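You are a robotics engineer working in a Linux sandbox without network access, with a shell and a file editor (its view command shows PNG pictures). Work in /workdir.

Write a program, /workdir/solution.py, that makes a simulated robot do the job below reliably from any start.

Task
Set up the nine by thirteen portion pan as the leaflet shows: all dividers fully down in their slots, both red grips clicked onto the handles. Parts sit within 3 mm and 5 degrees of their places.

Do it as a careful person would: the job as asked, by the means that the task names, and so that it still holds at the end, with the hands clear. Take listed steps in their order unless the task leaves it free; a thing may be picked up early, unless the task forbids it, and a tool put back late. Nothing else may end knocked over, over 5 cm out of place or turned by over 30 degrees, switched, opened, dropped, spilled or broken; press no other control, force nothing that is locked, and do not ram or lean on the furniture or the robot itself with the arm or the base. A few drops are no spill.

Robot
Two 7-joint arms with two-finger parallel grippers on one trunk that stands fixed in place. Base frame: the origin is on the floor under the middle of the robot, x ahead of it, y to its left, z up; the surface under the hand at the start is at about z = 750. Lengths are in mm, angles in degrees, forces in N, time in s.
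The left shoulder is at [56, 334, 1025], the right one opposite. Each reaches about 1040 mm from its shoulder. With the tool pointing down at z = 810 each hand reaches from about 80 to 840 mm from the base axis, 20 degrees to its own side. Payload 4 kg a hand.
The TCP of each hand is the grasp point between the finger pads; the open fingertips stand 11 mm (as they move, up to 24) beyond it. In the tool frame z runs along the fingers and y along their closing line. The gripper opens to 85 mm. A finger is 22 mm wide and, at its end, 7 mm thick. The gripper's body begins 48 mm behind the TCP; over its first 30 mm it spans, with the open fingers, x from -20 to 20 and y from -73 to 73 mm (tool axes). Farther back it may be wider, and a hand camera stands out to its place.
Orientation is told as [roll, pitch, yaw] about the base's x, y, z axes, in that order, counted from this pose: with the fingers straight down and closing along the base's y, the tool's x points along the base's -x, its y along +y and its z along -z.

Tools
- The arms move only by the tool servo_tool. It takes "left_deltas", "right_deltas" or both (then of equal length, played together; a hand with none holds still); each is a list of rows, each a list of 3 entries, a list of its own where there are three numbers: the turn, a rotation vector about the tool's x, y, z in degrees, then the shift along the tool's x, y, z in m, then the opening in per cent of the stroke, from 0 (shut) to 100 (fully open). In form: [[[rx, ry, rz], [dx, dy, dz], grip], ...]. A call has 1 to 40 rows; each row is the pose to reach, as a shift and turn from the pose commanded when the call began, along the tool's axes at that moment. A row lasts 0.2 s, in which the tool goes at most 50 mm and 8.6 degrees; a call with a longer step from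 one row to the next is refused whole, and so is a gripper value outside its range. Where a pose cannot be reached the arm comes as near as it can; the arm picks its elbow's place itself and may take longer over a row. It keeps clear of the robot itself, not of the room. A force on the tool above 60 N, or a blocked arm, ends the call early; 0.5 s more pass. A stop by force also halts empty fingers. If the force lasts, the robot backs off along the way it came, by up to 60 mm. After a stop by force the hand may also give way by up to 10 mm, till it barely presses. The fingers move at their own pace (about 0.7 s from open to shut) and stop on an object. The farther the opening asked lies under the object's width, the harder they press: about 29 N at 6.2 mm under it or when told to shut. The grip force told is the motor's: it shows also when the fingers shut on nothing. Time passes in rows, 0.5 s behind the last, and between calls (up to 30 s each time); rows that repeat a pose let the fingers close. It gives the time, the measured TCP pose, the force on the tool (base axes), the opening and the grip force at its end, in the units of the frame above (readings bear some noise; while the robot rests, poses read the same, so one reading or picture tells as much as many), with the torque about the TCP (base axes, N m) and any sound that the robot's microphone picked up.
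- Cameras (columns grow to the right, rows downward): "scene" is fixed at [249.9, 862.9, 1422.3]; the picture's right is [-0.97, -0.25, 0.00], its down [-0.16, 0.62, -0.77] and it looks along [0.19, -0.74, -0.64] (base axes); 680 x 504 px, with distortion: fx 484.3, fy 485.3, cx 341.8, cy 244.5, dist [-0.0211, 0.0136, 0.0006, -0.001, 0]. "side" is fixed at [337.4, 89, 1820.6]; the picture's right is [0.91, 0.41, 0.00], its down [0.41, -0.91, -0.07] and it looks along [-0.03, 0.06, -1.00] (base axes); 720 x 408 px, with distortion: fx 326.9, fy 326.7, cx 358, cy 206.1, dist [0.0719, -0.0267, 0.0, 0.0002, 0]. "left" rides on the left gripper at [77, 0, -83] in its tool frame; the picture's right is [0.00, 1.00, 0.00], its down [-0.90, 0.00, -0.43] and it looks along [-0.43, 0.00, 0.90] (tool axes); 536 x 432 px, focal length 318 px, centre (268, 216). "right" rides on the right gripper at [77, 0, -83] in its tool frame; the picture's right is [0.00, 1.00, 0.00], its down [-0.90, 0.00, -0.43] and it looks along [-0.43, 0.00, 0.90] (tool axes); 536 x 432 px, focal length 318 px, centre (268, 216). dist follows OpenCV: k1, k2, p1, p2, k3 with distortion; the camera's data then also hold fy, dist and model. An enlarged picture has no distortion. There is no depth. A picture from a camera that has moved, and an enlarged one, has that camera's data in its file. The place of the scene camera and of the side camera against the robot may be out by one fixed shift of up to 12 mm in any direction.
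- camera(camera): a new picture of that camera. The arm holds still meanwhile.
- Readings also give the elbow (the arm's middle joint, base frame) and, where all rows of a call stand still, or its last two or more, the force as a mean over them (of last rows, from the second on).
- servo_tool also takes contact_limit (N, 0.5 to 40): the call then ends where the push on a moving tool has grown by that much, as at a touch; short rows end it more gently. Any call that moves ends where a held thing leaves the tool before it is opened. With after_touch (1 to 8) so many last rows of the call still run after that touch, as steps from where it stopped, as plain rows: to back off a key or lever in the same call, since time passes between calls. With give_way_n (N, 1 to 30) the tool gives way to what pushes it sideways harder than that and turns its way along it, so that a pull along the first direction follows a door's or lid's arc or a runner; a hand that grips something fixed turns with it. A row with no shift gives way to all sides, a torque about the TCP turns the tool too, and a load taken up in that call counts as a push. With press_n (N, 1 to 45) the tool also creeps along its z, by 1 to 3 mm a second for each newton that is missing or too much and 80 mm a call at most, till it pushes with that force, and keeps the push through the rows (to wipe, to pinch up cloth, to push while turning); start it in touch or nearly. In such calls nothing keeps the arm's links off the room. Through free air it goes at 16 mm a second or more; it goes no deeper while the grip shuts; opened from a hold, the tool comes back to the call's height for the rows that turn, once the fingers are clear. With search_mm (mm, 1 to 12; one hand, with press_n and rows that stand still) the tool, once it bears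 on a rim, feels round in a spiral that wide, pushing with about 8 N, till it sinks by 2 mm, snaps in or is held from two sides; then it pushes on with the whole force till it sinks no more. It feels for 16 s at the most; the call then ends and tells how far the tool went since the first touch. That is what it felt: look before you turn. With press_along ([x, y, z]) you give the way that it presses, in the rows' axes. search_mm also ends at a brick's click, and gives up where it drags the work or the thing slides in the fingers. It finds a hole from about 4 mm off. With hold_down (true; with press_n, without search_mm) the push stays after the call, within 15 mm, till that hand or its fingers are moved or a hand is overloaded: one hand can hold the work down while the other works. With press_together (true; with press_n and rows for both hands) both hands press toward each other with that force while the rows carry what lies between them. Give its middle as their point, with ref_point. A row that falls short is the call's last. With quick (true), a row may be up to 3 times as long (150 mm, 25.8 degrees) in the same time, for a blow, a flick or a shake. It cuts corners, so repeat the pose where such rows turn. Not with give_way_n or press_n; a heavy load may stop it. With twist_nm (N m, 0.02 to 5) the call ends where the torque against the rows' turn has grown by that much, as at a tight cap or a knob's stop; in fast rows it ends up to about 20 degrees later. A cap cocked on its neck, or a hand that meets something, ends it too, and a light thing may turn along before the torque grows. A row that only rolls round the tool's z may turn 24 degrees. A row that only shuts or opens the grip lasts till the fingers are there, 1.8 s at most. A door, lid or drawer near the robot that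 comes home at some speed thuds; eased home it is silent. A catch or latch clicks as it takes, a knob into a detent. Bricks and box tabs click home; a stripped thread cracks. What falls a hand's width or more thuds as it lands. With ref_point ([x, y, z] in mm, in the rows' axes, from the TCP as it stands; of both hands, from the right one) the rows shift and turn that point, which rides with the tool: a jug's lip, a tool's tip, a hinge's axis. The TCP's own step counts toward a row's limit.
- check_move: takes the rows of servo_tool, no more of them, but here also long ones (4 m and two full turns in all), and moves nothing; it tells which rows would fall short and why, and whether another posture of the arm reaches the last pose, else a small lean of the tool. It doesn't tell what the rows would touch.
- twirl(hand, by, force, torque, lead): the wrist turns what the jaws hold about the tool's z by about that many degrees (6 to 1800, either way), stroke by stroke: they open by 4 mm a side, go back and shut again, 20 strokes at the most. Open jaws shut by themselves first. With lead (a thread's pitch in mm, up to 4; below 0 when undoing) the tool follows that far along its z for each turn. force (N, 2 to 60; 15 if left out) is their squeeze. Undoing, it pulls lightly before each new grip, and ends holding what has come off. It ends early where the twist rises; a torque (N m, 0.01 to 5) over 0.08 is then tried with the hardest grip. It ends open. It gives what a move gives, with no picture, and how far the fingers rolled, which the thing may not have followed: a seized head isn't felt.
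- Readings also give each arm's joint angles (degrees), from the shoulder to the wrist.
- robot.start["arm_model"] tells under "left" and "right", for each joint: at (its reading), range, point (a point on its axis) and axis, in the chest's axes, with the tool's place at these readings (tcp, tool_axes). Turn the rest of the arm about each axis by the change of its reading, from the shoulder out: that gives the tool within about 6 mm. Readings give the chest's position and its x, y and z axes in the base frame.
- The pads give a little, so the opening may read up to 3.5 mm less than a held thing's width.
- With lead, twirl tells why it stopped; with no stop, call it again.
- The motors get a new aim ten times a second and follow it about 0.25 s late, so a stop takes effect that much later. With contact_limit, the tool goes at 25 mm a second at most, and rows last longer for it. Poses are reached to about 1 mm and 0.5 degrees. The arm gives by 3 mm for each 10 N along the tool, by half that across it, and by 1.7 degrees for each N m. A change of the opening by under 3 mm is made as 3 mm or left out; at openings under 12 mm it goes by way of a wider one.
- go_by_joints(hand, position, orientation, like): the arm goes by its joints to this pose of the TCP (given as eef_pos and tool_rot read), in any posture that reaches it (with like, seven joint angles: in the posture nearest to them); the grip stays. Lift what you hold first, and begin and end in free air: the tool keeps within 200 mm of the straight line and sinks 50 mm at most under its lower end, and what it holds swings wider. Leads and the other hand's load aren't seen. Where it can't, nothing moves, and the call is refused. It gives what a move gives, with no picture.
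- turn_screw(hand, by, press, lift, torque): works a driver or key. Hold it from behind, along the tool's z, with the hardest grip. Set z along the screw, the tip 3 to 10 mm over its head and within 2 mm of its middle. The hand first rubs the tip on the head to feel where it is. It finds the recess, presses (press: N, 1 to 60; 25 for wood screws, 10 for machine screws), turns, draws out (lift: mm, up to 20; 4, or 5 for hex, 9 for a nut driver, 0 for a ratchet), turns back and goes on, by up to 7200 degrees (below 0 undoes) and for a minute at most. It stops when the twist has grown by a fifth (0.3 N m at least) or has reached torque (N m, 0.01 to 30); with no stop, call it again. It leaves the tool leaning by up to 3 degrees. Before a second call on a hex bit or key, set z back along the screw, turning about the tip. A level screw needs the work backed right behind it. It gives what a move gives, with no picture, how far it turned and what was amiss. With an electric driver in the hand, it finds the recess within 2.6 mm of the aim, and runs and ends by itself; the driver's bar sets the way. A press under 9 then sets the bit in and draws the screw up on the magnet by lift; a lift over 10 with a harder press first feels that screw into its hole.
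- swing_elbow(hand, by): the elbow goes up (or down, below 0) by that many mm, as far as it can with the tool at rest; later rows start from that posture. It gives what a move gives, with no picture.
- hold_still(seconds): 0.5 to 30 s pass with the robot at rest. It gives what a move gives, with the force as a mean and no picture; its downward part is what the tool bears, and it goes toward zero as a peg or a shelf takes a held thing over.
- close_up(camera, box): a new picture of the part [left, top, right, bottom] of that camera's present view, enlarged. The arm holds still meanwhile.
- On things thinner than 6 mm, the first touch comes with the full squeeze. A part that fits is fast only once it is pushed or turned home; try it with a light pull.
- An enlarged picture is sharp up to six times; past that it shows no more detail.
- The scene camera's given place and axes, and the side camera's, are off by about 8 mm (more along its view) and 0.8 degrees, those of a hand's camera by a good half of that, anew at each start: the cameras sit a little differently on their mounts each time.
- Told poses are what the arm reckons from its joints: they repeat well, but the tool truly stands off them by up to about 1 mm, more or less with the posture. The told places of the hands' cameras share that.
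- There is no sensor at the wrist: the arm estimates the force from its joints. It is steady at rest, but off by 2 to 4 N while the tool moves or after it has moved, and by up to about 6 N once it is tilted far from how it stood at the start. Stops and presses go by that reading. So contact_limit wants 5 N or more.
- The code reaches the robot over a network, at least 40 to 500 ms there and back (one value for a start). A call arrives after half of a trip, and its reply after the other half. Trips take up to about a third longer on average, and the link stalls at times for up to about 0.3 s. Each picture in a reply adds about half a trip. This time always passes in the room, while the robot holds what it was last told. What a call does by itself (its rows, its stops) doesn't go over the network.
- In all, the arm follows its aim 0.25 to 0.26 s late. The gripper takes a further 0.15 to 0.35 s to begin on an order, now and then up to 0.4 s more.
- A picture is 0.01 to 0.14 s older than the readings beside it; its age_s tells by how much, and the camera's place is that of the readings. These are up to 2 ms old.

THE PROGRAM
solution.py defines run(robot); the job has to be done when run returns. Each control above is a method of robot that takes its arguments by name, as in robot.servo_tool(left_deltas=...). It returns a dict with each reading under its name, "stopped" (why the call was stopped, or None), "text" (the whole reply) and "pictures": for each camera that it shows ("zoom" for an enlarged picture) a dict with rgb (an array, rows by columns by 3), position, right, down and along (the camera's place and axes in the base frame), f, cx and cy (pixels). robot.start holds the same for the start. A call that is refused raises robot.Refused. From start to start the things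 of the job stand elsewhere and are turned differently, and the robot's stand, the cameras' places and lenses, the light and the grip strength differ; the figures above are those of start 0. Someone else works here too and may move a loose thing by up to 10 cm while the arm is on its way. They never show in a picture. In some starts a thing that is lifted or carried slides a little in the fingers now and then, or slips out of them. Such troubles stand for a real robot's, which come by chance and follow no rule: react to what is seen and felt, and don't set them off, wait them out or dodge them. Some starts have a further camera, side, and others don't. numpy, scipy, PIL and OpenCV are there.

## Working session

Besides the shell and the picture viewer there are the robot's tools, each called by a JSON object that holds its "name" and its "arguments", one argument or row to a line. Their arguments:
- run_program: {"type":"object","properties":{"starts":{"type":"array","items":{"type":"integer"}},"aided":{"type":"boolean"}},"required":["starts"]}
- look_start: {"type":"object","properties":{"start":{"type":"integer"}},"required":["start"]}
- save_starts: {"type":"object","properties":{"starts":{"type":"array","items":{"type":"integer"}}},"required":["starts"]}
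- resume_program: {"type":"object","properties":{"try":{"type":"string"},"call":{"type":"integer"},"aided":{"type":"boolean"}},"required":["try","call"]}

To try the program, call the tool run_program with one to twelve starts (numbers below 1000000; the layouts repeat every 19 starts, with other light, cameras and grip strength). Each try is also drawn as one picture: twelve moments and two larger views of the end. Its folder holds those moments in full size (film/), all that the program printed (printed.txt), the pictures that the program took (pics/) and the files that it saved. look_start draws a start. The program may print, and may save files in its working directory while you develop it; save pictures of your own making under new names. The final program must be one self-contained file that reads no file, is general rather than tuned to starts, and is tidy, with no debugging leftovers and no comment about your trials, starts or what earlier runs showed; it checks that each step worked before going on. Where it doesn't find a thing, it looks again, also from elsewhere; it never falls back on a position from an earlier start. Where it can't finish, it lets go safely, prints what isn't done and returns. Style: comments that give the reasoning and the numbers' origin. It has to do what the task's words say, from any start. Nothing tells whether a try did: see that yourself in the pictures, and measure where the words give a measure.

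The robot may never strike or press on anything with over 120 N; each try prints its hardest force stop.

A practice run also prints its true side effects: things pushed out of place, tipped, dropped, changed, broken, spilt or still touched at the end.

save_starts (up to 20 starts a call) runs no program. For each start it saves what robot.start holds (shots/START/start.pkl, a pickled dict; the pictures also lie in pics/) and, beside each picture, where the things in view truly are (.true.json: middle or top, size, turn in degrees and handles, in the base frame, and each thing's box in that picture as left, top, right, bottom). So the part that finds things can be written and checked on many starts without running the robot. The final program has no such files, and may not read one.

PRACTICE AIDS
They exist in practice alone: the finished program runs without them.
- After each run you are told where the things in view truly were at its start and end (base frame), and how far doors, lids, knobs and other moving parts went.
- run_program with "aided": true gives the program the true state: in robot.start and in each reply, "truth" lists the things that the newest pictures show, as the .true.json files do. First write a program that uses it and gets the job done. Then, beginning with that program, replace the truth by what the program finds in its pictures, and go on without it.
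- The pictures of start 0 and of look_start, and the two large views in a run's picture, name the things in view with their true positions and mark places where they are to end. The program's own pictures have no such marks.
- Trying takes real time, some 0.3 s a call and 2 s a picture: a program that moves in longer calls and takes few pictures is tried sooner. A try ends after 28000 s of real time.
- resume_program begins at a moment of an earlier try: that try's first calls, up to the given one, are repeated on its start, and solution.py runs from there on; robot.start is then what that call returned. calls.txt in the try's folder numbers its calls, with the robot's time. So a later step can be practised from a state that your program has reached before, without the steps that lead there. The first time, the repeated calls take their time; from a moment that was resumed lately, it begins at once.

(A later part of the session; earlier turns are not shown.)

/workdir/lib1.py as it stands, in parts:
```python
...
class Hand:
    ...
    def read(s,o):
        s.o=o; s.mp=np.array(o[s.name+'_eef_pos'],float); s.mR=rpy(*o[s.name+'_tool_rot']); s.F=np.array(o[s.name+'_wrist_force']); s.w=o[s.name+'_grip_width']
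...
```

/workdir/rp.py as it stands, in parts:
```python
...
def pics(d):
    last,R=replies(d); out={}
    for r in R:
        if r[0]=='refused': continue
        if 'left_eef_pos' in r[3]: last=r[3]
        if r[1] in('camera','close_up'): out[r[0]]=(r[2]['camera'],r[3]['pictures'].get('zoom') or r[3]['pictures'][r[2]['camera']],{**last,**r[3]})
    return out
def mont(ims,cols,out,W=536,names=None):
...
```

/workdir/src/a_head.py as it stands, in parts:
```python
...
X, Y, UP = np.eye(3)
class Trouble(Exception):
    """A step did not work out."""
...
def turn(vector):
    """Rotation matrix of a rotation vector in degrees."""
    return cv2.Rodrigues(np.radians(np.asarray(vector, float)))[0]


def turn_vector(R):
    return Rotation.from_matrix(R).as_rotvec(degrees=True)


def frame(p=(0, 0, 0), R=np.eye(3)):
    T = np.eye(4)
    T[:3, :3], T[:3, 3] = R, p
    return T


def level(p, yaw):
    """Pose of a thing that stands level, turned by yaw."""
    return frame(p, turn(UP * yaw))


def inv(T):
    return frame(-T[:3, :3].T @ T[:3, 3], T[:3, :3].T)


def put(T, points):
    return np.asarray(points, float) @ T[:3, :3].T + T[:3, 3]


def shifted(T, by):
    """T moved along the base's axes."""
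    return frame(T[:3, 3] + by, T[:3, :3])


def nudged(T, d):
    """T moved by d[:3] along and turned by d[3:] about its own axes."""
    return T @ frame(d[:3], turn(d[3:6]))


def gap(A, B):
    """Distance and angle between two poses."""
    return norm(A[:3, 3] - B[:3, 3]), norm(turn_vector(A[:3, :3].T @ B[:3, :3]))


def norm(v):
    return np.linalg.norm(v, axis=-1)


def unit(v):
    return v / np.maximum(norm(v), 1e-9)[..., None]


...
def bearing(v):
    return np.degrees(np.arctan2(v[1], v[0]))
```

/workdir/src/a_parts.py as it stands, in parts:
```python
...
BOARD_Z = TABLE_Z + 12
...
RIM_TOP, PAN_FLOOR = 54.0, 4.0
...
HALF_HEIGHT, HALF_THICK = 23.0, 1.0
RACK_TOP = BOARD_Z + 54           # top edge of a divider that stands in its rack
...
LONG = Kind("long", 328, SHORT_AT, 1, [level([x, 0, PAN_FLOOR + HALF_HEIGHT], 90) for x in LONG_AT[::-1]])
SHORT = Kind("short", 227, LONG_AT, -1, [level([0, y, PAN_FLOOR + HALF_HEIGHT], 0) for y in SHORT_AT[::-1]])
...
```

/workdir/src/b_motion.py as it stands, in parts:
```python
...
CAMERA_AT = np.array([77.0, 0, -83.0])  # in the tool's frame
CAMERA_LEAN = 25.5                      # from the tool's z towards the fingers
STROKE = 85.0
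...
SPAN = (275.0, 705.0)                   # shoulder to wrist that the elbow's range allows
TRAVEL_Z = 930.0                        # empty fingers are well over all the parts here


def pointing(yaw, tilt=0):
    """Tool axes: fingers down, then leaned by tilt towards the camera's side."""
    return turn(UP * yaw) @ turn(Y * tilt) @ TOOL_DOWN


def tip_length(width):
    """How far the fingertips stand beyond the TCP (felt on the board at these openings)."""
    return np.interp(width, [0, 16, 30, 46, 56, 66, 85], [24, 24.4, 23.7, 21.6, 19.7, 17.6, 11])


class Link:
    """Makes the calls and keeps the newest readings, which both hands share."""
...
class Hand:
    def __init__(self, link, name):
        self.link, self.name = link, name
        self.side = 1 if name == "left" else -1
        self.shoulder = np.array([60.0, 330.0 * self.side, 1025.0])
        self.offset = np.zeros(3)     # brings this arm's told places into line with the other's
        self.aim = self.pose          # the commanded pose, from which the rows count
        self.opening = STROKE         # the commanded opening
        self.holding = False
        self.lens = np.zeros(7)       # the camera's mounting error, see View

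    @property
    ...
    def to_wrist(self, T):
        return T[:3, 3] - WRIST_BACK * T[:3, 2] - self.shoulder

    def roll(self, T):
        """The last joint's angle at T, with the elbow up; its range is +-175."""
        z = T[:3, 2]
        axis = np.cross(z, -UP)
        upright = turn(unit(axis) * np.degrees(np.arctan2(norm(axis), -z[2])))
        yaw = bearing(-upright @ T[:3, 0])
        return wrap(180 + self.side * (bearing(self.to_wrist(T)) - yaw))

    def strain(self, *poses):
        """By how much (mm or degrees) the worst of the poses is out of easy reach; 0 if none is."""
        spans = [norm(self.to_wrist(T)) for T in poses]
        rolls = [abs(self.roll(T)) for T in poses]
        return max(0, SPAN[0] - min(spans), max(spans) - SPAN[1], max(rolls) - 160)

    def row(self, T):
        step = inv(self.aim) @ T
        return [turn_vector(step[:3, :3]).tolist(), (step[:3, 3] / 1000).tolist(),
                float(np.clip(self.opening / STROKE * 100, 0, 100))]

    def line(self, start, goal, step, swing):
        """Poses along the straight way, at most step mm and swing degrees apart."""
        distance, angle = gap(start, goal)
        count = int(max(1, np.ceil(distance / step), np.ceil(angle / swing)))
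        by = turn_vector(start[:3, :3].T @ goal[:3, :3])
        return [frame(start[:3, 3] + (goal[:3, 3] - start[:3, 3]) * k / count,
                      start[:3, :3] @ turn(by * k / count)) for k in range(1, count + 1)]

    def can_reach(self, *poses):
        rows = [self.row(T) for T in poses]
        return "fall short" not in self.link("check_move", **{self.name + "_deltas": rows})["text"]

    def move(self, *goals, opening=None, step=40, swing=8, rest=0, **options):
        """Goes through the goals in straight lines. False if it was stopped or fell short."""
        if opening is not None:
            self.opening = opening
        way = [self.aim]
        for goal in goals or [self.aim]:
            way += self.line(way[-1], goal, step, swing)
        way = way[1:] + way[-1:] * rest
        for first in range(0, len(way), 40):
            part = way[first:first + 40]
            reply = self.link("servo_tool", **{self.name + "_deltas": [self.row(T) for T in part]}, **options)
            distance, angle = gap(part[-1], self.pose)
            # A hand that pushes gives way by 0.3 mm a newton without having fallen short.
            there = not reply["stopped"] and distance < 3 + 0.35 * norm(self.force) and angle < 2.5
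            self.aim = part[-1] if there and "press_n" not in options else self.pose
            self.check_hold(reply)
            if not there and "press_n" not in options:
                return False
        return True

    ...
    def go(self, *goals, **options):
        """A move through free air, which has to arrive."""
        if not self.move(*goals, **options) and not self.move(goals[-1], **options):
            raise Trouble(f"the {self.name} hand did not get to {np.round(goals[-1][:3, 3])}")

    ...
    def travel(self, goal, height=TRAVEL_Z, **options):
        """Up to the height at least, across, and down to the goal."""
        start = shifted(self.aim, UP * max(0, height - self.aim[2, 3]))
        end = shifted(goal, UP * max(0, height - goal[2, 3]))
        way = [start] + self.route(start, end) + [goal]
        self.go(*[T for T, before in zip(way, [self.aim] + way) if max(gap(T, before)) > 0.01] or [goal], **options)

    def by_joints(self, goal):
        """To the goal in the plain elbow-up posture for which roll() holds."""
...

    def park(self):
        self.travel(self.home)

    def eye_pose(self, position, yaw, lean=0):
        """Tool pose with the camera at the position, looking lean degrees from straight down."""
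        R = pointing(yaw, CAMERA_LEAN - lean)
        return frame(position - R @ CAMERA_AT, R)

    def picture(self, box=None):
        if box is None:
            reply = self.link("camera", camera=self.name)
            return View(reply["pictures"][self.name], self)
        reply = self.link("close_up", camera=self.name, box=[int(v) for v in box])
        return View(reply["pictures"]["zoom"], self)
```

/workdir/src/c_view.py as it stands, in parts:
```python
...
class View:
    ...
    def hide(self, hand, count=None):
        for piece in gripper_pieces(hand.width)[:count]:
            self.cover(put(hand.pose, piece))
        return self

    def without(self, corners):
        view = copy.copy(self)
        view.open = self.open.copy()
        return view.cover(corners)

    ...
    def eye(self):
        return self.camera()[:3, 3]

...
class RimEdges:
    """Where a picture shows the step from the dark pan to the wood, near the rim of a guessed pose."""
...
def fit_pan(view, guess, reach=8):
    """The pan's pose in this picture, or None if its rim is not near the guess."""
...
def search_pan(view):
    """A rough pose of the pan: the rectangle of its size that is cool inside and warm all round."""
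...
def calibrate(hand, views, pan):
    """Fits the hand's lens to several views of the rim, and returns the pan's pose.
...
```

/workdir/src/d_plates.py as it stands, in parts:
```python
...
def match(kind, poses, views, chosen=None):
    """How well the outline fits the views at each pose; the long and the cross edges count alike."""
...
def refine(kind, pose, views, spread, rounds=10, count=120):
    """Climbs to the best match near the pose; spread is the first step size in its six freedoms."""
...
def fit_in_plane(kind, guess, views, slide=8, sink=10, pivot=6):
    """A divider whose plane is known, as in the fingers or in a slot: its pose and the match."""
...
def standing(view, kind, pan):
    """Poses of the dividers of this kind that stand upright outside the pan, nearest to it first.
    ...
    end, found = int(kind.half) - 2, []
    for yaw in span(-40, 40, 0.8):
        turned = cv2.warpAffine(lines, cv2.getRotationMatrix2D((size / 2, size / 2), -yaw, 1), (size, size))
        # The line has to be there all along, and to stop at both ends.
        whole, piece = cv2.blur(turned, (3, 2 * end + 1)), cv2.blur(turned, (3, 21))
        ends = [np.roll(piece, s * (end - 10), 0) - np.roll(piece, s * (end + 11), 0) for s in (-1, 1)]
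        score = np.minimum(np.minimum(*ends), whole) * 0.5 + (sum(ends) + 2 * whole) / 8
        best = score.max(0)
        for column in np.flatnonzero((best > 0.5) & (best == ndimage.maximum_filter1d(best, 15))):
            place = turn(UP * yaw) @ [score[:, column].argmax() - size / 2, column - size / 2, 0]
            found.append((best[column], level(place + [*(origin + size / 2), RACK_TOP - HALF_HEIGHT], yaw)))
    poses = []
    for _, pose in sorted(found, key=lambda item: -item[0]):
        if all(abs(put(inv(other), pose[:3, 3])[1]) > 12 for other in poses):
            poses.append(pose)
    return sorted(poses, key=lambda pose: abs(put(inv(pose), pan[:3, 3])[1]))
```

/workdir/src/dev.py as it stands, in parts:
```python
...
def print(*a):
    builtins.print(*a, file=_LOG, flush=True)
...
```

```bash
cd /workdir && sed -i 's/best > 0.5/best > 0.62/' src/d_plates.py && python - <<'E'
s=open('src/b_motion.py').read()
s=s.replace('''TRAVEL_Z = 930.0 ''','''UPPER_ARM, FOREARM = 421.0, 314.0
TRAVEL_Z = 930.0 ''')
s=s.replace('''

def pointing(''','''# Balls that enclose hand and wrist: x, y, z in the tool's frame, and radius.
HAND_BALLS = np.array([[0, 32, -5, 28], [0, -32, -5, 28], [0, 48, -65, 32], [0, -48, -65, 32], [77, 0, -95, 32],
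                       [0, 0, -120, 62], [0, 0, -180, 70], [0, 0, -245, 55], [0, 0, -310, 55]], float)


def pointing(''',1).replace("all the parts here\n\n#","all the parts here\n#")
s=s.replace('''        self.holding = False
        self.lens''','''        self.holding = False
        self.other = None
        self.lens''')
s=s.replace('''    def row(self, T):''','''    def balls(self, T=None):
        """Balls that enclose the arm as it stands, or as it would at T with the elbow up."""
        pose = self.pose if T is None else T
        reach = self.to_wrist(pose)
        if T is None:
            elbow = np.array(self.link.reply[self.name + "_elbow"])
        else:
            along = min((UPPER_ARM ** 2 - FOREARM ** 2 + reach @ reach) / (2 * norm(reach)), UPPER_ARM)
            square = unit(np.cross(np.cross(reach, UP), reach))
            elbow = self.shoulder + along * unit(reach) + np.sqrt(UPPER_ARM ** 2 - along ** 2) * square
        arm = np.r_[np.linspace(self.shoulder, elbow, 7), np.linspace(elbow, self.shoulder + reach, 6)]
        return np.r_[put(pose, HAND_BALLS[:, :3]), arm], np.r_[HAND_BALLS[:, 3], np.full(len(arm), 55)]

    def room(self, poses, other_at=None):
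        """The least distance from the other arm over these poses."""
        theirs, their_radii = self.other.balls(other_at)
        return min((norm(mine[:, None] - theirs) - radii[:, None] - their_radii).min()
                   for mine, radii in map(self.balls, poses))

    def row(self, T):''')
s=s.replace('''    def can_reach(''','''    def path(self, goals, step=40, swing=8):
        way = [self.aim]
        for goal in goals:
            way += self.line(way[-1], goal, step, swing)
        return way[1:]

    def can_reach(''')
s=s.replace('''        way = [self.aim]
        for goal in goals or [self.aim]:
            way += self.line(way[-1], goal, step, swing)
        way = way[1:] + way[-1:] * rest
''','''        way = self.path(goals or [self.aim], step, swing)
        way += way[-1:] * rest
''')
s=s.replace('''        self.go(*[T for T, before in zip(way, [self.aim] + way) if max(gap(T, before)) > 0.01] or [goal], **options)
''','''        way = [T for T, before in zip(way, [self.aim] + way) if max(gap(T, before)) > 0.01] or [goal]
        # The robot doesn't keep one arm off the other.
        if self.room(self.path(way)) < min(20, self.room([self.aim]) - 5):
            if self.other.holding or gap(self.other.aim, self.other.home)[0] < 5:
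                raise Trouble(f"the other arm is in the way of the {self.name} one")
            self.other.park()
        self.go(*way, **options)
''')
s=s.replace('''    def park(self):
        self.travel(self.home)
''','''    def park(self):
        if gap(self.aim, self.home)[0] > 5:
            self.travel(self.home)
''')
open('src/b_motion.py','w').write(s)
E
cat > src/g_job.py <<'E'

# ---------------------------------------------------------------- the job

HALF_TURN = level([0, 0, 0], 180)
CARRY = 75.0    # over the seat: the lower edge clears the rim by 25 mm, enough if it slides in the fingers
ENTRY = 54.0    # the lower edge is 4 mm over the rim
ENGAGED = 38.0  # the ends are in the slots' mouths


def by_top(along, lean, facing, depth=22):
    """The tool's pose, in a divider's frame, for a hold on its faces from the top edge."""
    R = pointing(180 if facing > 0 else 0, lean)
    return frame(np.array([along, 0, HALF_HEIGHT - depth]) - R[:, 2] * tip_length(2), R)


class Job:
    def __init__(self, robot):
        self.link = Link(robot)
        self.left, self.right = self.hands = Hand(self.link, "left"), Hand(self.link, "right")
        self.left.other, self.right.other = self.right, self.left
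        self.pan = None
        self.racked = {LONG: [], SHORT: []}
        self.seated = []

    # ---- looking

    def look(self, hand, position, yaw=180, lean=0):
        """A picture from about that place; the camera comes nearer to the shoulder if it must."""
        position = np.array(position, float)
        while hand.strain(hand.eye_pose(position, yaw, lean)) and norm(hand.to_wrist(hand.eye_pose(position, yaw, lean))) > SPAN[1]:
            position -= 10 * unit(hand.to_wrist(hand.eye_pose(position, yaw, lean)))
        hand.travel(hand.eye_pose(position, yaw, lean), opening=STROKE, rest=1)
        return hand.picture().hide(hand.other)

    def find_pan(self, hand):
        for position in ([540, 80, 1300], [460, 250, 1300], [460, -100, 1300], [660, 80, 1300]):
            view = self.look(hand, position)
            pan = search_pan(view)
            if pan is not None:
                return pan
        raise Trouble("the pan was not found")

    def survey(self):
        # From the start the hands may stand close together, so the outer one leaves first.
        for hand in sorted(self.hands, key=lambda h: -h.side * h.aim[1, 3]):
            hand.by_joints(hand.home)
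        self.pan = self.find_pan(self.left)
        for hand in self.hands:
            # Turning about the vertical shows the mount's shift, moving sideways its roll.
            s = hand.side
            places = (([20, 130 * s, 380], 180, 0), ([50, 40 * s, 300], 180, 15), ([-20, -90 * s, 380], 180, 0),
                      ([-30, 20 * s, 370], 135 * s, 0), ([-30, 0, 350], 90 * s, 0))
            views = [self.look(hand, self.pan[:3, 3] + place, yaw, lean) for place, yaw, lean in places]
            pan = calibrate(hand, views, self.pan)
            print(hand.name, "lens", hand.lens, pan[:2, 3], bearing(pan[:3, 0]))
            if hand is self.left:
                self.pan = pan
            else:
                hand.offset = (self.pan - pan)[:3, 3]
                hand.aim = shifted(hand.aim, hand.offset)

    def check_pan(self, hand):
        """Measures the pan anew from above, for it may have been moved."""
        for _ in range(3):
            view = self.look(hand, put(self.pan, [-30, 30 * hand.side, 380]))
            pan = fit_pan(view, self.pan)
            if pan is not None:
                print("pan moved", (inv(self.pan) @ pan)[:2, 3], round(bearing((inv(self.pan) @ pan)[:3, 0]), 2))
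                self.pan = pan
                return view
            self.pan = self.find_pan(hand)
        raise Trouble("the pan's rim could not be measured")

    def look_at_rack(self, hand, kind):
        side = 1 if kind is LONG else -1
        places = [put(self.pan, [x, y * side, 0]) for x, y in ((-70, 300), (-70, 430), (60, 330), (-70, -300))]
        for place in [pose[:3, 3] for pose in self.racked[kind][:1]] + places:
            view = self.look(hand, [place[0] - 10, place[1], RACK_TOP + 330])
            found = standing(view, kind, self.pan)
            if found:
                self.racked[kind] = [refine(kind, pose, [view], np.array([0.3, 0.6, 0.1, 0.1, 0.05, 0.2]), 5)[0]
                                     for pose in found]
                return
        raise Trouble(f"no {kind.name} divider was found")

    def post(self, holder, holder_at, plate):
        """Where the other hand's camera watches a divider from: broadside, 35 degrees off the vertical.

        From there the top edge is bright, and no other edge of the pan lines up with it.
        """
        watcher, options = holder.other, []
        for end, side, slant in itertools.product((np.eye(4), HALF_TURN), (-35, 35), (0, -10, 10, -20, 20)):
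            above = watcher.eye_pose(UP * 380, 180)
            pose = plate @ end @ frame(UP * HALF_HEIGHT, turn(X * side) @ turn(Y * slant)) @ above
            crowded = max(0, 30 - watcher.room([pose], holder_at))
            cost = watcher.strain(pose) + crowded + 0.3 * abs(slant) + 0.02 * gap(pose, watcher.aim)[1]
            options.append((cost, pose))
        cost, pose = min(options, key=lambda item: item[0])
        print("post cost", round(cost, 1), pose[:3, 3], "room", round(watcher.room([pose], holder_at)))
        return pose

    def watch(self, holder, kind, guess, **ranges):
        """The pose of a divider in or over its slot, from an enlarged picture of each half."""
        watcher, views = holder.other, []
        camera = watcher.pose @ frame(CAMERA_AT, turn(-Y * CAMERA_LEAN) @ turn(UP * 90))
        for end in (-1, 1):
            local = put(inv(camera) @ guess, [[end * x, 0, z] for x in (25, kind.half + 30) for z in (-50, 35)])
            pixels = np.array([268, 216]) + 318 * local[:, :2] / local[:, 2:]
            middle, half = (pixels.max(0) + pixels.min(0)) / 2, np.ptp(pixels, axis=0).max() / 2 * np.array([1.24, 1])
            middle = np.clip(middle, half, np.array([536, 432]) - half)
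            views.append(watcher.picture(np.r_[middle - half, middle + half]).hide(holder))
        plate, score = fit_in_plane(kind, guess, views, **ranges)
        # The same pictures show the walls at its ends; measuring from them cancels the camera's errors.
        along = guess[:3, 0]
        misses = []
        for view in views:
            edges = RimEdges(view.without(put(plate, kind.corners)), self.pan, 8)
            ends = np.abs(edges.outward @ self.pan[:3, :3].T @ along) > 0.9
            if ends.sum() > 8:
                here, there = edges.misses(self.pan)[ends], edges.misses(shifted(self.pan, along))[ends]
                misses.append(np.median(here / (here - there)))
        D = inv(guess) @ plate
        print("watch", D[:3, 3], turn_vector(D[:3, :3]), round(score, 2), "rim", np.array(misses))
        return shifted(plate, -along * np.mean(misses or [0])), score

    # ---- dividers

    def plan_pick(self, kind, plate, slot):
        """The hand, its hold on the divider and the seat (end for end or not) that are easiest."""
        options = []
        for hand, along, lean, facing, seat in itertools.product(
                self.hands, [0] if kind is LONG else [-28.6, 28.6], range(0, 26, 5), (1, -1), (slot, slot @ HALF_TURN)):
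            hold = by_top(along, lean, facing)
            poses = [shifted(T @ hold, UP * z) for T in (plate, seat) for z in (0, 110)]
            swing = gap(plate, seat)[1]
            crossing = abs(hand.roll(poses[0]) - hand.roll(poses[2])) > 180
            cost = (10 * hand.strain(*poses) + 0.3 * lean + 0.2 * swing + 100 * crossing + 0.03 * abs(hand.roll(poses[2]))
                    + 0.03 * abs(hand.roll(poses[0])) + 20 * (hand.side * (plate[1, 3] - self.pan[1, 3]) < 0) + (along * facing > 0))
            options.append((cost, hand, hold, seat))
        return min(options, key=lambda item: item[0])[1:]

    def take(self, hand, kind, plate, hold):
        """Takes a standing divider by its top edge, and lifts it clear."""
        hand.travel(shifted(plate @ hold, UP * 50), opening=16, rest=2)
        view = hand.picture()
        seen, score = refine(kind, plate, [view], np.array([0.1, 1.0, 0.1, 0.1, 0.05, 0.3]))
        print("last look", (inv(plate) @ seen)[:3, 3], round(score, 2), match(kind, seen[None], [view], kind.lengthwise))
        if not hand.move(seen @ hold, step=10, contact_limit=8):
            hand.go(shifted(hand.aim, UP * 60))
            raise Trouble("the fingers met something on their way to the divider")
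        hand.move(opening=0)
        if not 1 < hand.width < 4:
            hand.go(opening=16)
            hand.go(shifted(hand.aim, UP * 60))
            raise Trouble("the fingers missed the divider")
        hand.holding = True
        held = inv(hand.pose) @ seen
        hand.go(shifted(hand.aim, UP * (BOARD_Z + PAN_FLOOR + HALF_HEIGHT + CARRY - seen[2, 3])), step=15)
        return inv(hold)

    def insert(self, hand, kind, seat, held):
        """Lowers a held divider into its slot; held is its pose in the tool's frame."""
        def over(height):
            return shifted(seat, UP * height + seat[:3, 0] * bias) @ inv(held)

        def measure(**ranges):
            nonlocal held
            seen, score = self.watch(hand, kind, hand.pose @ held, **ranges)
            # The fingers fix the divider's plane; it can only have slid within that.
            change = inv(hand.pose @ held) @ seen
            pivot = turn_vector(change[:3, :3])[1]
            held = nudged(held, np.r_[change[0, 3], 0, change[2, 3], 0, pivot, 0])
            return pivot

        bias = 0.0
        hand.travel(over(CARRY), height=0, step=30, swing=6, rest=1)
        hand.other.travel(self.post(hand, hand.aim, shifted(seat, UP * ENTRY)), opening=STROKE, rest=1)
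        hand.picture()
        for _ in range(5):
            measure()
            hand.go(over(ENTRY), step=6, swing=1.5, rest=1)
            for _ in range(3):
                measure(slide=4, sink=6, pivot=3)
                error = inv(shifted(seat, UP * ENTRY + seat[:3, 0] * bias)) @ hand.pose @ held
                print("entry error", error[:3, 3], turn_vector(error[:3, :3]))
                if abs(error[0, 3]) < 0.6 and abs(turn_vector(error[:3, :3])[1]) < 0.6:
                    break
                hand.aim = shifted(hand.aim, 0.6 * (hand.pose - hand.aim)[:3, 3])
                hand.go(over(ENTRY), step=2, swing=1, rest=1)
            free = hand.move(shifted(hand.aim, UP * (ENGAGED - ENTRY)), step=2, rest=1, contact_limit=7)
            pivot = measure(slide=4, sink=8, pivot=7)
            if free and abs(pivot) < 1.2:
                break
            print("CAUGHT", free, pivot)
            # An end that is caught on the rim stays up, so the divider stands too far towards it.
            bias += 0.8 * np.sign(pivot) * (abs(pivot) > 0.8)
            hand.go(shifted(hand.aim, UP * (CARRY - ENGAGED - 5)), step=8)
        else:
            raise Trouble("the divider does not enter its slot")
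        drop = (hand.pose @ held)[2, 3] - seat[2, 3]
        hand.move(shifted(hand.aim, -UP * (drop - 5)), step=4, contact_limit=10)
        hand.move(shifted(hand.aim, -UP * ((hand.pose @ held)[2, 3] - seat[2, 3] + 2.5)), step=1, contact_limit=8)
        print("seat", (hand.pose @ held)[2, 3] - seat[2, 3])
        hand.holding = False
        hand.move(opening=16)
        hand.go(shifted(hand.aim, UP * 70), step=20)
        seen, score = self.watch(hand, kind, seat, slide=2)

    def fill(self, kind, slot):
        hand = self.left if kind is LONG else self.right
        if self.racked[kind]:
            hand = self.plan_pick(kind, self.racked[kind][0], self.pan @ slot)[0]
        self.check_pan(hand)
        self.look_at_rack(hand, kind)
        plate = self.racked[kind][0]
        hand, hold, seat = self.plan_pick(kind, plate, self.pan @ slot)
        print("PICK", kind.name, hand.name, plate[:3, 3], len(self.racked[kind]))
        post = self.post(hand, shifted(seat @ hold, UP * ENTRY), shifted(seat, UP * ENTRY))
        way = hand.path([shifted(plate @ hold, UP * 110), shifted(seat @ hold, UP * CARRY)])
        if hand.room(way, post) > 25:
            hand.other.travel(post, opening=STROKE)
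        held = self.take(hand, kind, plate, hold)
        self.racked[kind].pop(0)
        self.insert(hand, kind, seat, held)
        self.seated.append((kind, slot))


def run(robot):
    job = Job(robot)
    job.survey()
    for kind in (LONG, SHORT):
        for slot in kind.slots:
            job.fill(kind, slot)
E
cat > build.sh <<'E'
#!/bin/bash
# build.sh [extra dev files]
cd /workdir/src; P=$(ls a_head.py a_parts.py b_motion.py c_view.py d_plates.py e_*.py f_*.py g_*.py 2>/dev/null)
if [ "$1" = final ]; then cat $P > ../solution.py; else cat $P "$@" dev.py > ../solution.py; fi
cd ..; python -m py_compile solution.py && wc -l solution.py
E
chmod +x build.sh; rm -f src/c0_view.py; ./build.sh
```

```text
976 solution.py
```

{"name": "run_program", "arguments": {
  "starts": [0,13,12],
  "aided": true
}}

```text
start 0: the program ran to its end; ended at 117 s after 65 calls; force stops 0; side effects: none; picture: runs/008_start0/film.png
truly, at the start (base frame, mm): portion pan middle [448.0, 162.0, 789.0], turned -89.0 degrees; long divider middle [392.0, 495.0, 793.0], turned 1.0 degrees; long divider middle [393.0, 455.0, 793.0], turned 1.0 degrees; long divider middle [393.0, 415.0, 793.0], turned 1.0 degrees; short divider middle [345.0, -89.0, 793.0], turned 1.0 degrees; short divider middle [345.0, -119.0, 793.0], turned 1.0 degrees; short divider middle [346.0, -149.0, 793.0], turned 1.0 degrees; short divider middle [346.0, -179.0, 793.0], turned 1.0 degrees; short divider middle [347.0, -209.0, 793.0], turned 1.0 degrees; short divider middle [347.0, -239.0, 793.0], turned 1.0 degrees; silicone grip middle [260.0, 293.0, 771.0], turned -131.0 degrees; silicone grip middle [250.0, 74.0, 771.0], turned -130.0 degrees; short divider holder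 middle [346.0, -164.0, 773.0], turned -89.0 degrees; long divider holder middle [393.0, 455.0, 773.0], turned -89.0 degrees; pan leaflet middle [741.0, 198.0, 883.0], turned -99.0 degrees; beech pastry board middle [398.0, 140.0, 756.0], turned -89.0 degrees
truly, at the end (base frame, mm): portion pan middle [448.0, 162.0, 789.0], turned -89.0 degrees; long divider middle [392.0, 496.0, 793.0], turned 1.0 degrees; long divider middle [445.0, 175.0, 815.0], turned -85.0 degrees; long divider middle [505.0, 164.0, 789.0], turned -89.0 degrees; short divider middle [345.0, -89.0, 793.0], turned 1.0 degrees; short divider middle [345.0, -119.0, 793.0], turned 1.0 degrees; short divider middle [346.0, -149.0, 793.0], turned 1.0 degrees; short divider middle [346.0, -179.0, 793.0], turned 1.0 degrees; short divider middle [347.0, -209.0, 793.0], turned 1.0 degrees; short divider middle [347.0, -239.0, 793.0], turned 1.0 degrees; silicone grip middle [260.0, 293.0, 771.0], turned -131.0 degrees; silicone grip middle [250.0, 74.0, 771.0], turned -130.0 degrees; beech pastry board middle [398.0, 140.0, 756.0], turned -89.0 degrees; pan leaflet middle [741.0, 198.0, 883.0], turned -99.0 degrees; long divider holder middle [393.0, 456.0, 773.0], turned -89.0 degrees; short divider holder middle [346.0, -164.0, 773.0], turned -89.0 degrees
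6, rest=1)
    ~~~~~~~~~~~^^^^^^^^^^^^^^^^^^^^^^^^^^^^^^^^^^^^^^^^^^^^^^^^^
  File "solution.py", line 323, in travel
    self.go(*way, **options)
    ~~~~~~~^^^^^^^^^^^^^^^^^
  File "solution.py", line 297, in go
    if not self.move(*goals, **options) and not self.move(goals[-1], **options):
           ~~~~~~~~~^^^^^^^^^^^^^^^^^^^
  File "solution.py", line 285, in move
    self.check_hold(reply)
    ~~~~~~~~~~~~~~~^^^^^^^
  File "solution.py", line 293, in check_hold
    raise Dropped(f"the part slipped out of the {self.name} hand")
<run_path>.Dropped: the part slipped out of the left hand

start 13: the program ran to its end; ended at 394 s after 296 calls; force stops 0; side effects: none; picture: runs/008_start13/film.png
truly, at the start (base frame, mm): portion pan middle [645.0, 143.0, 789.0], turned -90.0 degrees; long divider middle [595.0, 476.0, 793.0], turned 0.0 degrees; long divider middle [595.0, 436.0, 793.0], turned 0.0 degrees; long divider middle [595.0, 396.0, 793.0], turned 0.0 degrees; short divider middle [537.0, -107.0, 793.0], turned 0.0 degrees; short divider middle [537.0, -137.0, 793.0], turned 0.0 degrees; short divider middle [537.0, -167.0, 793.0], turned 0.0 degrees; short divider middle [537.0, -197.0, 793.0], turned 0.0 degrees; short divider middle [537.0, -227.0, 793.0], turned 0.0 degrees; short divider middle [537.0, -257.0, 793.0], turned 0.0 degrees; silicone grip middle [472.0, 221.0, 771.0], turned 141.0 degrees; silicone grip middle [435.0, 101.0, 771.0], turned 1.0 degrees; short divider holder middle [537.0, -182.0, 773.0], turned -90.0 degrees; long divider holder middle [595.0, 436.0, 773.0], turned -90.0 degrees; beech pastry board middle [595.0, 121.0, 756.0], turned -90.0 degrees
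truly, at the end (base frame, mm): portion pan middle [646.0, 143.0, 789.0], turned -90.0 degrees; long divider middle [589.0, 143.0, 789.0], turned -90.0 degrees; long divider middle [646.0, 143.0, 789.0], turned -90.0 degrees; long divider middle [703.0, 143.0, 789.0], turned -90.0 degrees; short divider middle [646.0, 261.0, 789.0], turned 0.0 degrees; short divider middle [646.0, 215.0, 789.0], turned 0.0 degrees; short divider middle [646.0, 167.0, 789.0], turned 0.0 degrees; short divider middle [646.0, 120.0, 789.0], turned 0.0 degrees; short divider middle [646.0, 73.0, 789.0], turned 0.0 degrees; short divider middle [646.0, 26.0, 789.0], turned 0.0 degrees; silicone grip middle [472.0, 221.0, 771.0], turned 141.0 degrees; silicone grip middle [435.0, 101.0, 771.0], turned 1.0 degrees; beech pastry board middle [595.0, 121.0, 756.0], turned -90.0 degrees; short divider holder middle [537.0, -181.0, 773.0], turned -90.0 degrees; pan leaflet middle [928.0, 57.0, 883.0], turned -96.0 degrees; long divider holder middle [595.0, 438.0, 773.0], turned -90.0 degrees

start 12: the program ran to its end; ended at 189 s after 117 calls; force stops 0; side effects: none; picture: runs/008_start12/film.png
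truly, at the start (base frame, mm): portion pan middle [499.0, 212.0, 789.0], turned -90.0 degrees; long divider middle [451.0, 545.0, 793.0], turned 0.0 degrees; long divider middle [451.0, 505.0, 793.0], turned 0.0 degrees; long divider middle [451.0, 465.0, 793.0], turned 0.0 degrees; short divider middle [389.0, -38.0, 793.0], turned 0.0 degrees; short divider middle [389.0, -68.0, 793.0], turned 0.0 degrees; short divider middle [389.0, -98.0, 793.0], turned 0.0 degrees; short divider middle [388.0, -128.0, 793.0], turned 0.0 degrees; short divider middle [388.0, -158.0, 793.0], turned 0.0 degrees; short divider middle [388.0, -188.0, 793.0], turned 0.0 degrees; silicone grip middle [311.0, 333.0, 771.0], turned -59.0 degrees; silicone grip middle [313.0, 106.0, 771.0], turned 0.0 degrees; short divider holder middle [389.0, -113.0, 773.0], turned -90.0 degrees; long divider holder middle [451.0, 505.0, 773.0], turned -90.0 degrees; beech pastry board middle [449.0, 190.0, 756.0], turned -90.0 degrees
truly, at the end (base frame, mm): portion pan middle [499.0, 212.0, 789.0], turned -90.0 degrees; long divider middle [441.0, 212.0, 789.0], turned -90.0 degrees; long divider middle [499.0, 211.0, 789.0], turned -90.0 degrees; long divider middle [556.0, 211.0, 789.0], turned -90.0 degrees; short divider middle [389.0, -38.0, 793.0], turned 0.0 degrees; short divider middle [389.0, -68.0, 793.0], turned 0.0 degrees; short divider middle [389.0, -98.0, 793.0], turned 0.0 degrees; short divider middle [388.0, -128.0, 793.0], turned 0.0 degrees; short divider middle [388.0, -158.0, 793.0], turned 0.0 degrees; short divider middle [388.0, -188.0, 793.0], turned 0.0 degrees; silicone grip middle [311.0, 333.0, 771.0], turned -59.0 degrees; silicone grip middle [313.0,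 106.0, 771.0], turned 0.0 degrees; short divider holder middle [389.0, -113.0, 773.0], turned -90.0 degrees; beech pastry board middle [449.0, 190.0, 756.0], turned -90.0 degrees; plastic measure middle [510.0, -584.0, 753.0], turned 178.0 degrees; pan leaflet middle [769.0, 152.0, 883.0], turned -89.0 degrees
 job.fill(kind, slot)
    ~~~~~~~~^^^^^^^^^^^^
  File "solution.py", line 924, in fill
    held = self.take(hand, kind, plate, hold)
  File "solution.py", line 846, in take
    hand.travel(shifted(plate @ hold, UP * 50), opening=16, rest=2)
    ~~~~~~~~~~~^^^^^^^^^^^^^^^^^^^^^^^^^^^^^^^^^^^^^^^^^^^^^^^^^^^^
  File "solution.py", line 323, in travel
    self.go(*way, **options)
    ~~~~~~~^^^^^^^^^^^^^^^^^
  File "solution.py", line 298, in go
    raise Trouble(f"the {self.name} hand did not get to {np.round(goals[-1][:3, 3])}")
<run_path>.Trouble: the left hand did not get to [360. -38. 868.]
```

```bash
cd /workdir && grep -v '^   #' runs/008_start13/log.txt | sed 's/  */ /g' | cut -c1-150; grep -B8 Traceback runs/008_start12/log.txt | cut -c1-260; grep -B6 Traceback runs/008_start0/log.txt | cut -c1-260
```

```text
left lens [ -0.1 1.3 -11.6 0.3 -0. -0.1 -0.2] [646.2 143.6] -0.11732368423151607
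right lens [ 0.5 -4.1 3.8 -0.3 0.3 -0.2 -0.2] [644.8 143.5] 0.1237922766032825
pan moved [-0.2 0.3] -0.02
PICK long left [596. 396.6 793. ] 3
post cost 5.2 [ 552.9 63.7 1080.6] room 49
last look [-0.2 0.4 0. ] 0.8 [0.8]
post cost 3.0 [ 552.9 63.7 1080.6] room 52
watch [-2. 0.6 1.3] [-0.1 -0.4 0. ] 0.76 rim [0.1 0. ]
watch [-0.2 0.7 0.4] [-0.2 -0. 0. ] 0.74 rim [ 0. -0.1]
entry error [-0.2 0.4 -0. ] [ 0.3 -0.2 -0.2]
watch [ 0.1 0.5 -0. ] [-0.2 -0.2 0. ] 0.75 rim [-0.1 -0. ]
seat 1.6456524086727313
watch [-0. 0.4 1.4] [-0. -0.7 -0. ] 0.65 rim [-0.1 0. ]
pan moved [-0.1 0. ] -0.0
PICK long left [596. 438.1 793. ] 2
post cost 5.2 [ 495.6 63.8 1080.6] room 63
last look [-0. -1.1 0. ] 0.83 [0.9]
post cost 3.0 [ 495.6 63.8 1080.6] room 57
watch [-3.6 0.7 0.4] [-0.2 -0.2 0. ] 0.62 rim [-0. 0.2]
watch [0.1 0.7 0.1] [-0. 0. -0.] 0.68 rim [0.1 0.1]
entry error [ 0.2 0.4 -0.5] [-0. 0.1 0. ]
watch [ 0.1 0.7 -0. ] [-0.2 -0.1 -0. ] 0.72 rim [0.1 0.1]
seat 1.176138251566499
watch [-0.1 0.6 1.7] [-0.1 -0.5 -0. ] 0.69 rim [-0.1 0.1]
pan moved [0.1 0.1] -0.05
PICK long left [596.7 477. 793.1] 1
post cost 2.1 [ 432.7 111. 1088.8] room 37
last look [ 0.1 0.7 -0.1] 0.81 [0.9]
post cost 0.0 [ 432.7 111. 1088.8] room 45
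watch [-4.7 0.6 0.3] [-0.1 -0.2 -0. ] 0.6 rim [-0.2 0.3]
watch [ 0.3 1.2 -0.7] [0. 0.4 0.2] 0.66 rim [-0.3 0.5]
entry error [ 0.1 0.3 -1.4] [-0.1 0.4 -0.2]
watch [-0.1 0.8 0.4] [-0.2 -0.5 0.1] 0.7 rim [-0.4 0.3]
seat 0.9501535959381044
watch [0.2 0.4 2. ] [-0.1 -0.6 0.1] 0.63 rim [-0.3 0.2]
pan moved [ 1.1 -0.9] 0.36
PICK short left [ 537.8 -106.3 793. ] 6
post cost 0.7 [ 613.6 105. 1088.8] room 49
last look [ 0. 0.2 -0. ] 0.88 [0.9]
post cost 0.9 [ 613.6 105. 1088.8] room 41
watch [ 0.4 -0.2 1.3] [-0.2 -0.5 0. ] 0.59 rim [-0. -0.1]
watch [-0.2 0. 0.8] [-0.2 0.2 0. ] 0.55 rim [-0.1 -0.2]
entry error [ 0.9 -0.2 0.9] [ 0.4 -0.1 -0.4]
watch [ 0.1 0. -0.5] [-0.2 -0.1 -0. ] 0.53 rim [-0.1 -0.1]
entry error [ 0.5 0. -0.9] [ 0.4 -0.1 -0.4]
watch [-0.3 -0.1 -0.2] [-0.2 -0.5 -0. ] 0.53 rim [-0.1 -0.1]
CAUGHT False -0.49402230393381286
watch [ 0.1 -0.3 0.5] [-0.2 0. -0. ] 0.6 rim [-0.1 -0.1]
watch [ 0.1 -0. 0.2] [-0.1 0.1 0. ] 0.54 rim [-0.1 -0.1]
entry error [ 0.1 0.3 -0.3] [-0.2 0.2 0. ]
watch [-0.1 -0.1 0.1] [-0. -0. -0.] 0.52 rim [-0.1 -0. ]
seat 0.18788575801681873
watch [-3. 0.2 -0.5] [ 0. -0.2 0. ] 0.58 rim [-0.1 -0. ]
pan moved [-0.7 0.9] -0.3
PICK short left [ 537.9 -135.6 793. ] 4
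post cost 0.9 [ 612.5 58.9 1088.8] room 49
last look [ 0. -0. -0.] 0.85 [0.9]
post cost 0.9 [ 612.5 58.9 1088.8] room 41
watch [-0.5 -0.2 -0.9] [-0.2 -0.4 0. ] 0.59 rim [0.8 0.6]
watch [ 0.7 -0.1 -0.1] [-0.2 -0.1 -0. ] 0.52 rim [0.7 0.5]
entry error [-0.2 0.6 -0. ] [ 0. -0. 0.3]
watch [ 0.9 -0. 0.4] [-0.1 0.3 0. ] 0.51 rim [0.6 0.6]
seat -0.1296514201097807
watch [-2.4 0.3 -1.5] [ 0. -0.3 0. ] 0.53 rim [0.5 0.5]
pan moved [ 1. -0.5] 0.25
PICK short right [ 538.7 -165.7 793. ] 4
post cost 0.9 [ 613.3 323.1 1088.8] room 66
last look [0. 0. 0.] 0.86 [0.9]
post cost 0.0 [ 613.3 323.1 1088.8] room 58
watch [-1.9 0.4 -2. ] [0.2 0. 0. ] 0.48 rim [-0.4 -0.9]
watch [-0.4 0.2 -0.9] [ 0. -0.5 0.1] 0.42 rim [-0.4 -0.8]
entry error [ 0.8 0.4 -0.6] [ 0. -0.9 0.2]
watch [-0.7 0.2 0.5] [ 0.2 0.9 -0.1] 0.41 rim [-0.5 -0.8]
entry error [ 0.6 -0.1 1. ] [-0.3 0.5 0.2]
watch [-0.7 0.3 0.1] [ 0. -0.7 0. ] 0.45 rim [-0.4 -0.8]
entry error [-0.4 -0.1 0.5] [ 0.1 -0.9 0.2]
watch [-0.1 0.1 -0.8] [-0.1 -0.1 0. ] 0.39 rim [-0.4 -0.6]
seat -2.0924669234559587
watch [ 3. -0.3 -4. ] [ 0.3 -0.4 -0. ] 0.59 rim [-0.4 -0.7]
pan moved [-1.2 0. ] 0.03
PICK short right [ 536.6 -196. 793. ] 3
post cost 0.0 [ 612.2 275.9 1088.8] room 52
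last look [ 0. 0.2 -0. ] 0.9 [0.9]
post cost 0.0 [ 612.2 275.9 1088.8] room 45
watch [-0.2 1.1 -0.6] [ 0.1 0.7 -0.2] 0.52 rim [0.5 0.3]
watch [ 0.2 0.7 -0.4] [ 0. -0.7 -0.1] 0.47 rim [0.4 0.1]
entry error [ 0.5 -0. -0.4] [-0.1 -1.2 0. ]
watch [0.5 1.1 0.5] [-0. 0.5 -0.2] 0.48 rim [0.4 0.1]
entry error [ 0. -0.1 0.3] [0.1 0.1 0.1]
watch [-0.2 0.8 -0.1] [ 0. -0.5 -0. ] 0.45 rim [0.4 0.2]
seat -0.8213187364186751
watch [-3.2 0.4 -2.1] [ 0. -0.2 0. ] 0.51 rim [0.3 0.4]
pan moved [0.2 0.4] 0.05
PICK short right [ 538.4 -225.9 793. ] 2
post cost 0.0 [ 612.5 229.1 1088.8] room 49
last look [-0. 0.4 0. ] 0.87 [0.9]
post cost 0.0 [ 612.5 229.1 1088.8] room 41
watch [-1.3 1.2 -1.9] [ 0.2 -0. -0.1] 0.53 rim [-0.1 -0.2]
watch [-0.5 1.2 0.1] [ 0.2 -0.2 0. ] 0.48 rim [-0.1 -0.2]
entry error [-0.4 0.2 -0.2] [-0.1 -0.4 0.1]
watch [ 0.8 0.2 -1.8] [ 0.1 0.3 -0. ] 0.4 rim [-0.1 -0.2]
seat -3.2092889848512414
watch [ 3.2 -0.4 -3.4] [ 0.1 -0.4 -0. ] 0.57 rim [-0.2 -0.2]
pan moved [ 0. -0.4] -0.02
PICK short right [ 538.3 -256.2 793. ] 1
post cost 0.9 [ 612.7 181.6 1088.8] room 49
last look [-0. 0.3 0. ] 0.89 [0.9]
post cost 0.0 [ 612.7 181.6 1088.8] room 41
watch [-0.9 1.1 -1.3] [ 0.2 0.2 -0. ] 0.56 rim [ 0. -0.1]
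watch [0.2 1. 0.2] [ 0.1 -0.2 -0.1] 0.51 rim [ 0.1 -0.1]
entry error [-0.1 -0.2 0. ] [-0.1 -0.3 -0.1]
watch [0.1 1.2 0.4] [ 0.2 0.7 -0.2] 0.48 rim [-0. -0.1]
seat -1.1252380000332778
watch [ 2.9 -0.2 -4.3] [ 0.2 -0.5 0. ] 0.62 rim [-0. -0.1]
cpu 22
pan moved [ 0.1 -0.2] 0.24
   #113 182s r se [ 383.7  -88.6 1038. ] [  0  26 180] F [ 0 -3 -2] w 85.1 q [ -65  -12 -103  110    6   48  -43]  
   #114 camera right  
PICK short left [388.9 -37.9 793. ] 6
post cost 0.7 [ 464.7  172.9 1088.8] room 49
   #115 185s r se [ 399.8 -449.6 1060.1] [  0   0 180] F [0 1 0] w 85.1 q [-76  36 -95  94  35  89 -21]  
   #116 189s l se [366.3  32.4 949. ] [  0   0 180] F [0 1 1] w 15.8 q [175 -50  93 100  51  82 -91]  
   #117 189s l se [367.   31.7 948. ] [  0   0 180] F [0 1 1] w 15.8 q [175 -49  94 100  50  80 -90]  
Traceback (most recent call last):
last look [ 0.  -0.2 -0. ] 0.69 [0.8]
   #62 110s l se [392.1 456.6 817.8] [   0    0 -179] F [ 0 -1  2] w 16.0 q [116 -42 121 123  53  46 -30] {'contact_limit': 8} 
   #63 112s l se [391.8 456.5 817.9] [   0    0 -179] F [-1 -1  1] w 2.0 q [116 -42 121 123  53  46 -30]  
   #64 113s l se [392.3 457.  889. ] [   0    0 -179] F [-2 -1 -2] w 2.0 q [108 -35 110 118  41  56 -21]  
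   #65 117s l se [447.7 162.6 888.5] [ 0  0 91] F [-2 -1  1] w 0.0 q [156 -51 101 106  54  71  17]  ['stopped in row 16 (left hand): the held thing left the tool; the commanded pose is now the measured one']
Traceback (most recent call last):
```

```bash
cd /workdir && grep -n -E 'close_up|^watch|^PICK' runs/008_start13/log.txt | awk '{ if ($2 ~ /^#/) printf "%s ",$2; else if ($1 ~ /PICK/) printf "\n"; else printf "| "}'; python - <<'E'
from rp import *
P=pics('008_start13'); z=[k for k in P if P[k][1]['f']>330]
sel=[z[i] for i in (10,11,14,15)]+[z[i] for i in (-14,-13,-12,-11,-10,-9)]+[z[-16],z[-15]]
print(sel)
mont([(255*(P[k][1]['rgb'][...,::-1]/255)**.7).astype(np.uint8) for k in sel],4,'v/a.png',480,sel)
E
```

```text
#40 #41 | #43 #44 | #46 #47 | #52 #53 | 
#68 #69 | #71 #72 | #74 #75 | #80 #81 | 
#96 #97 | #99 #100 | #102 #103 | #108 #109 | 
#124 #125 | #127 #128 | #130 #131 | #133 #134 | #136 #137 | #139 #140 | #142 #143 | #148 #149 | 
#163 #164 | #166 #167 | #169 #170 | #175 #176 | 
#191 #192 | #194 #195 | #197 #198 | #200 #201 | #204 #205 | #210 #211 | 
#225 #226 | #228 #229 | #231 #232 | #234 #235 | #240 #241 | 
#255 #256 | #258 #259 | #261 #262 | #267 #268 | 
#283 #284 | #286 #287 | #289 #290 | #295 #296 | [71, 72, 80, 81, 258, 259, 261, 262, 267, 268, 255, 256]
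```

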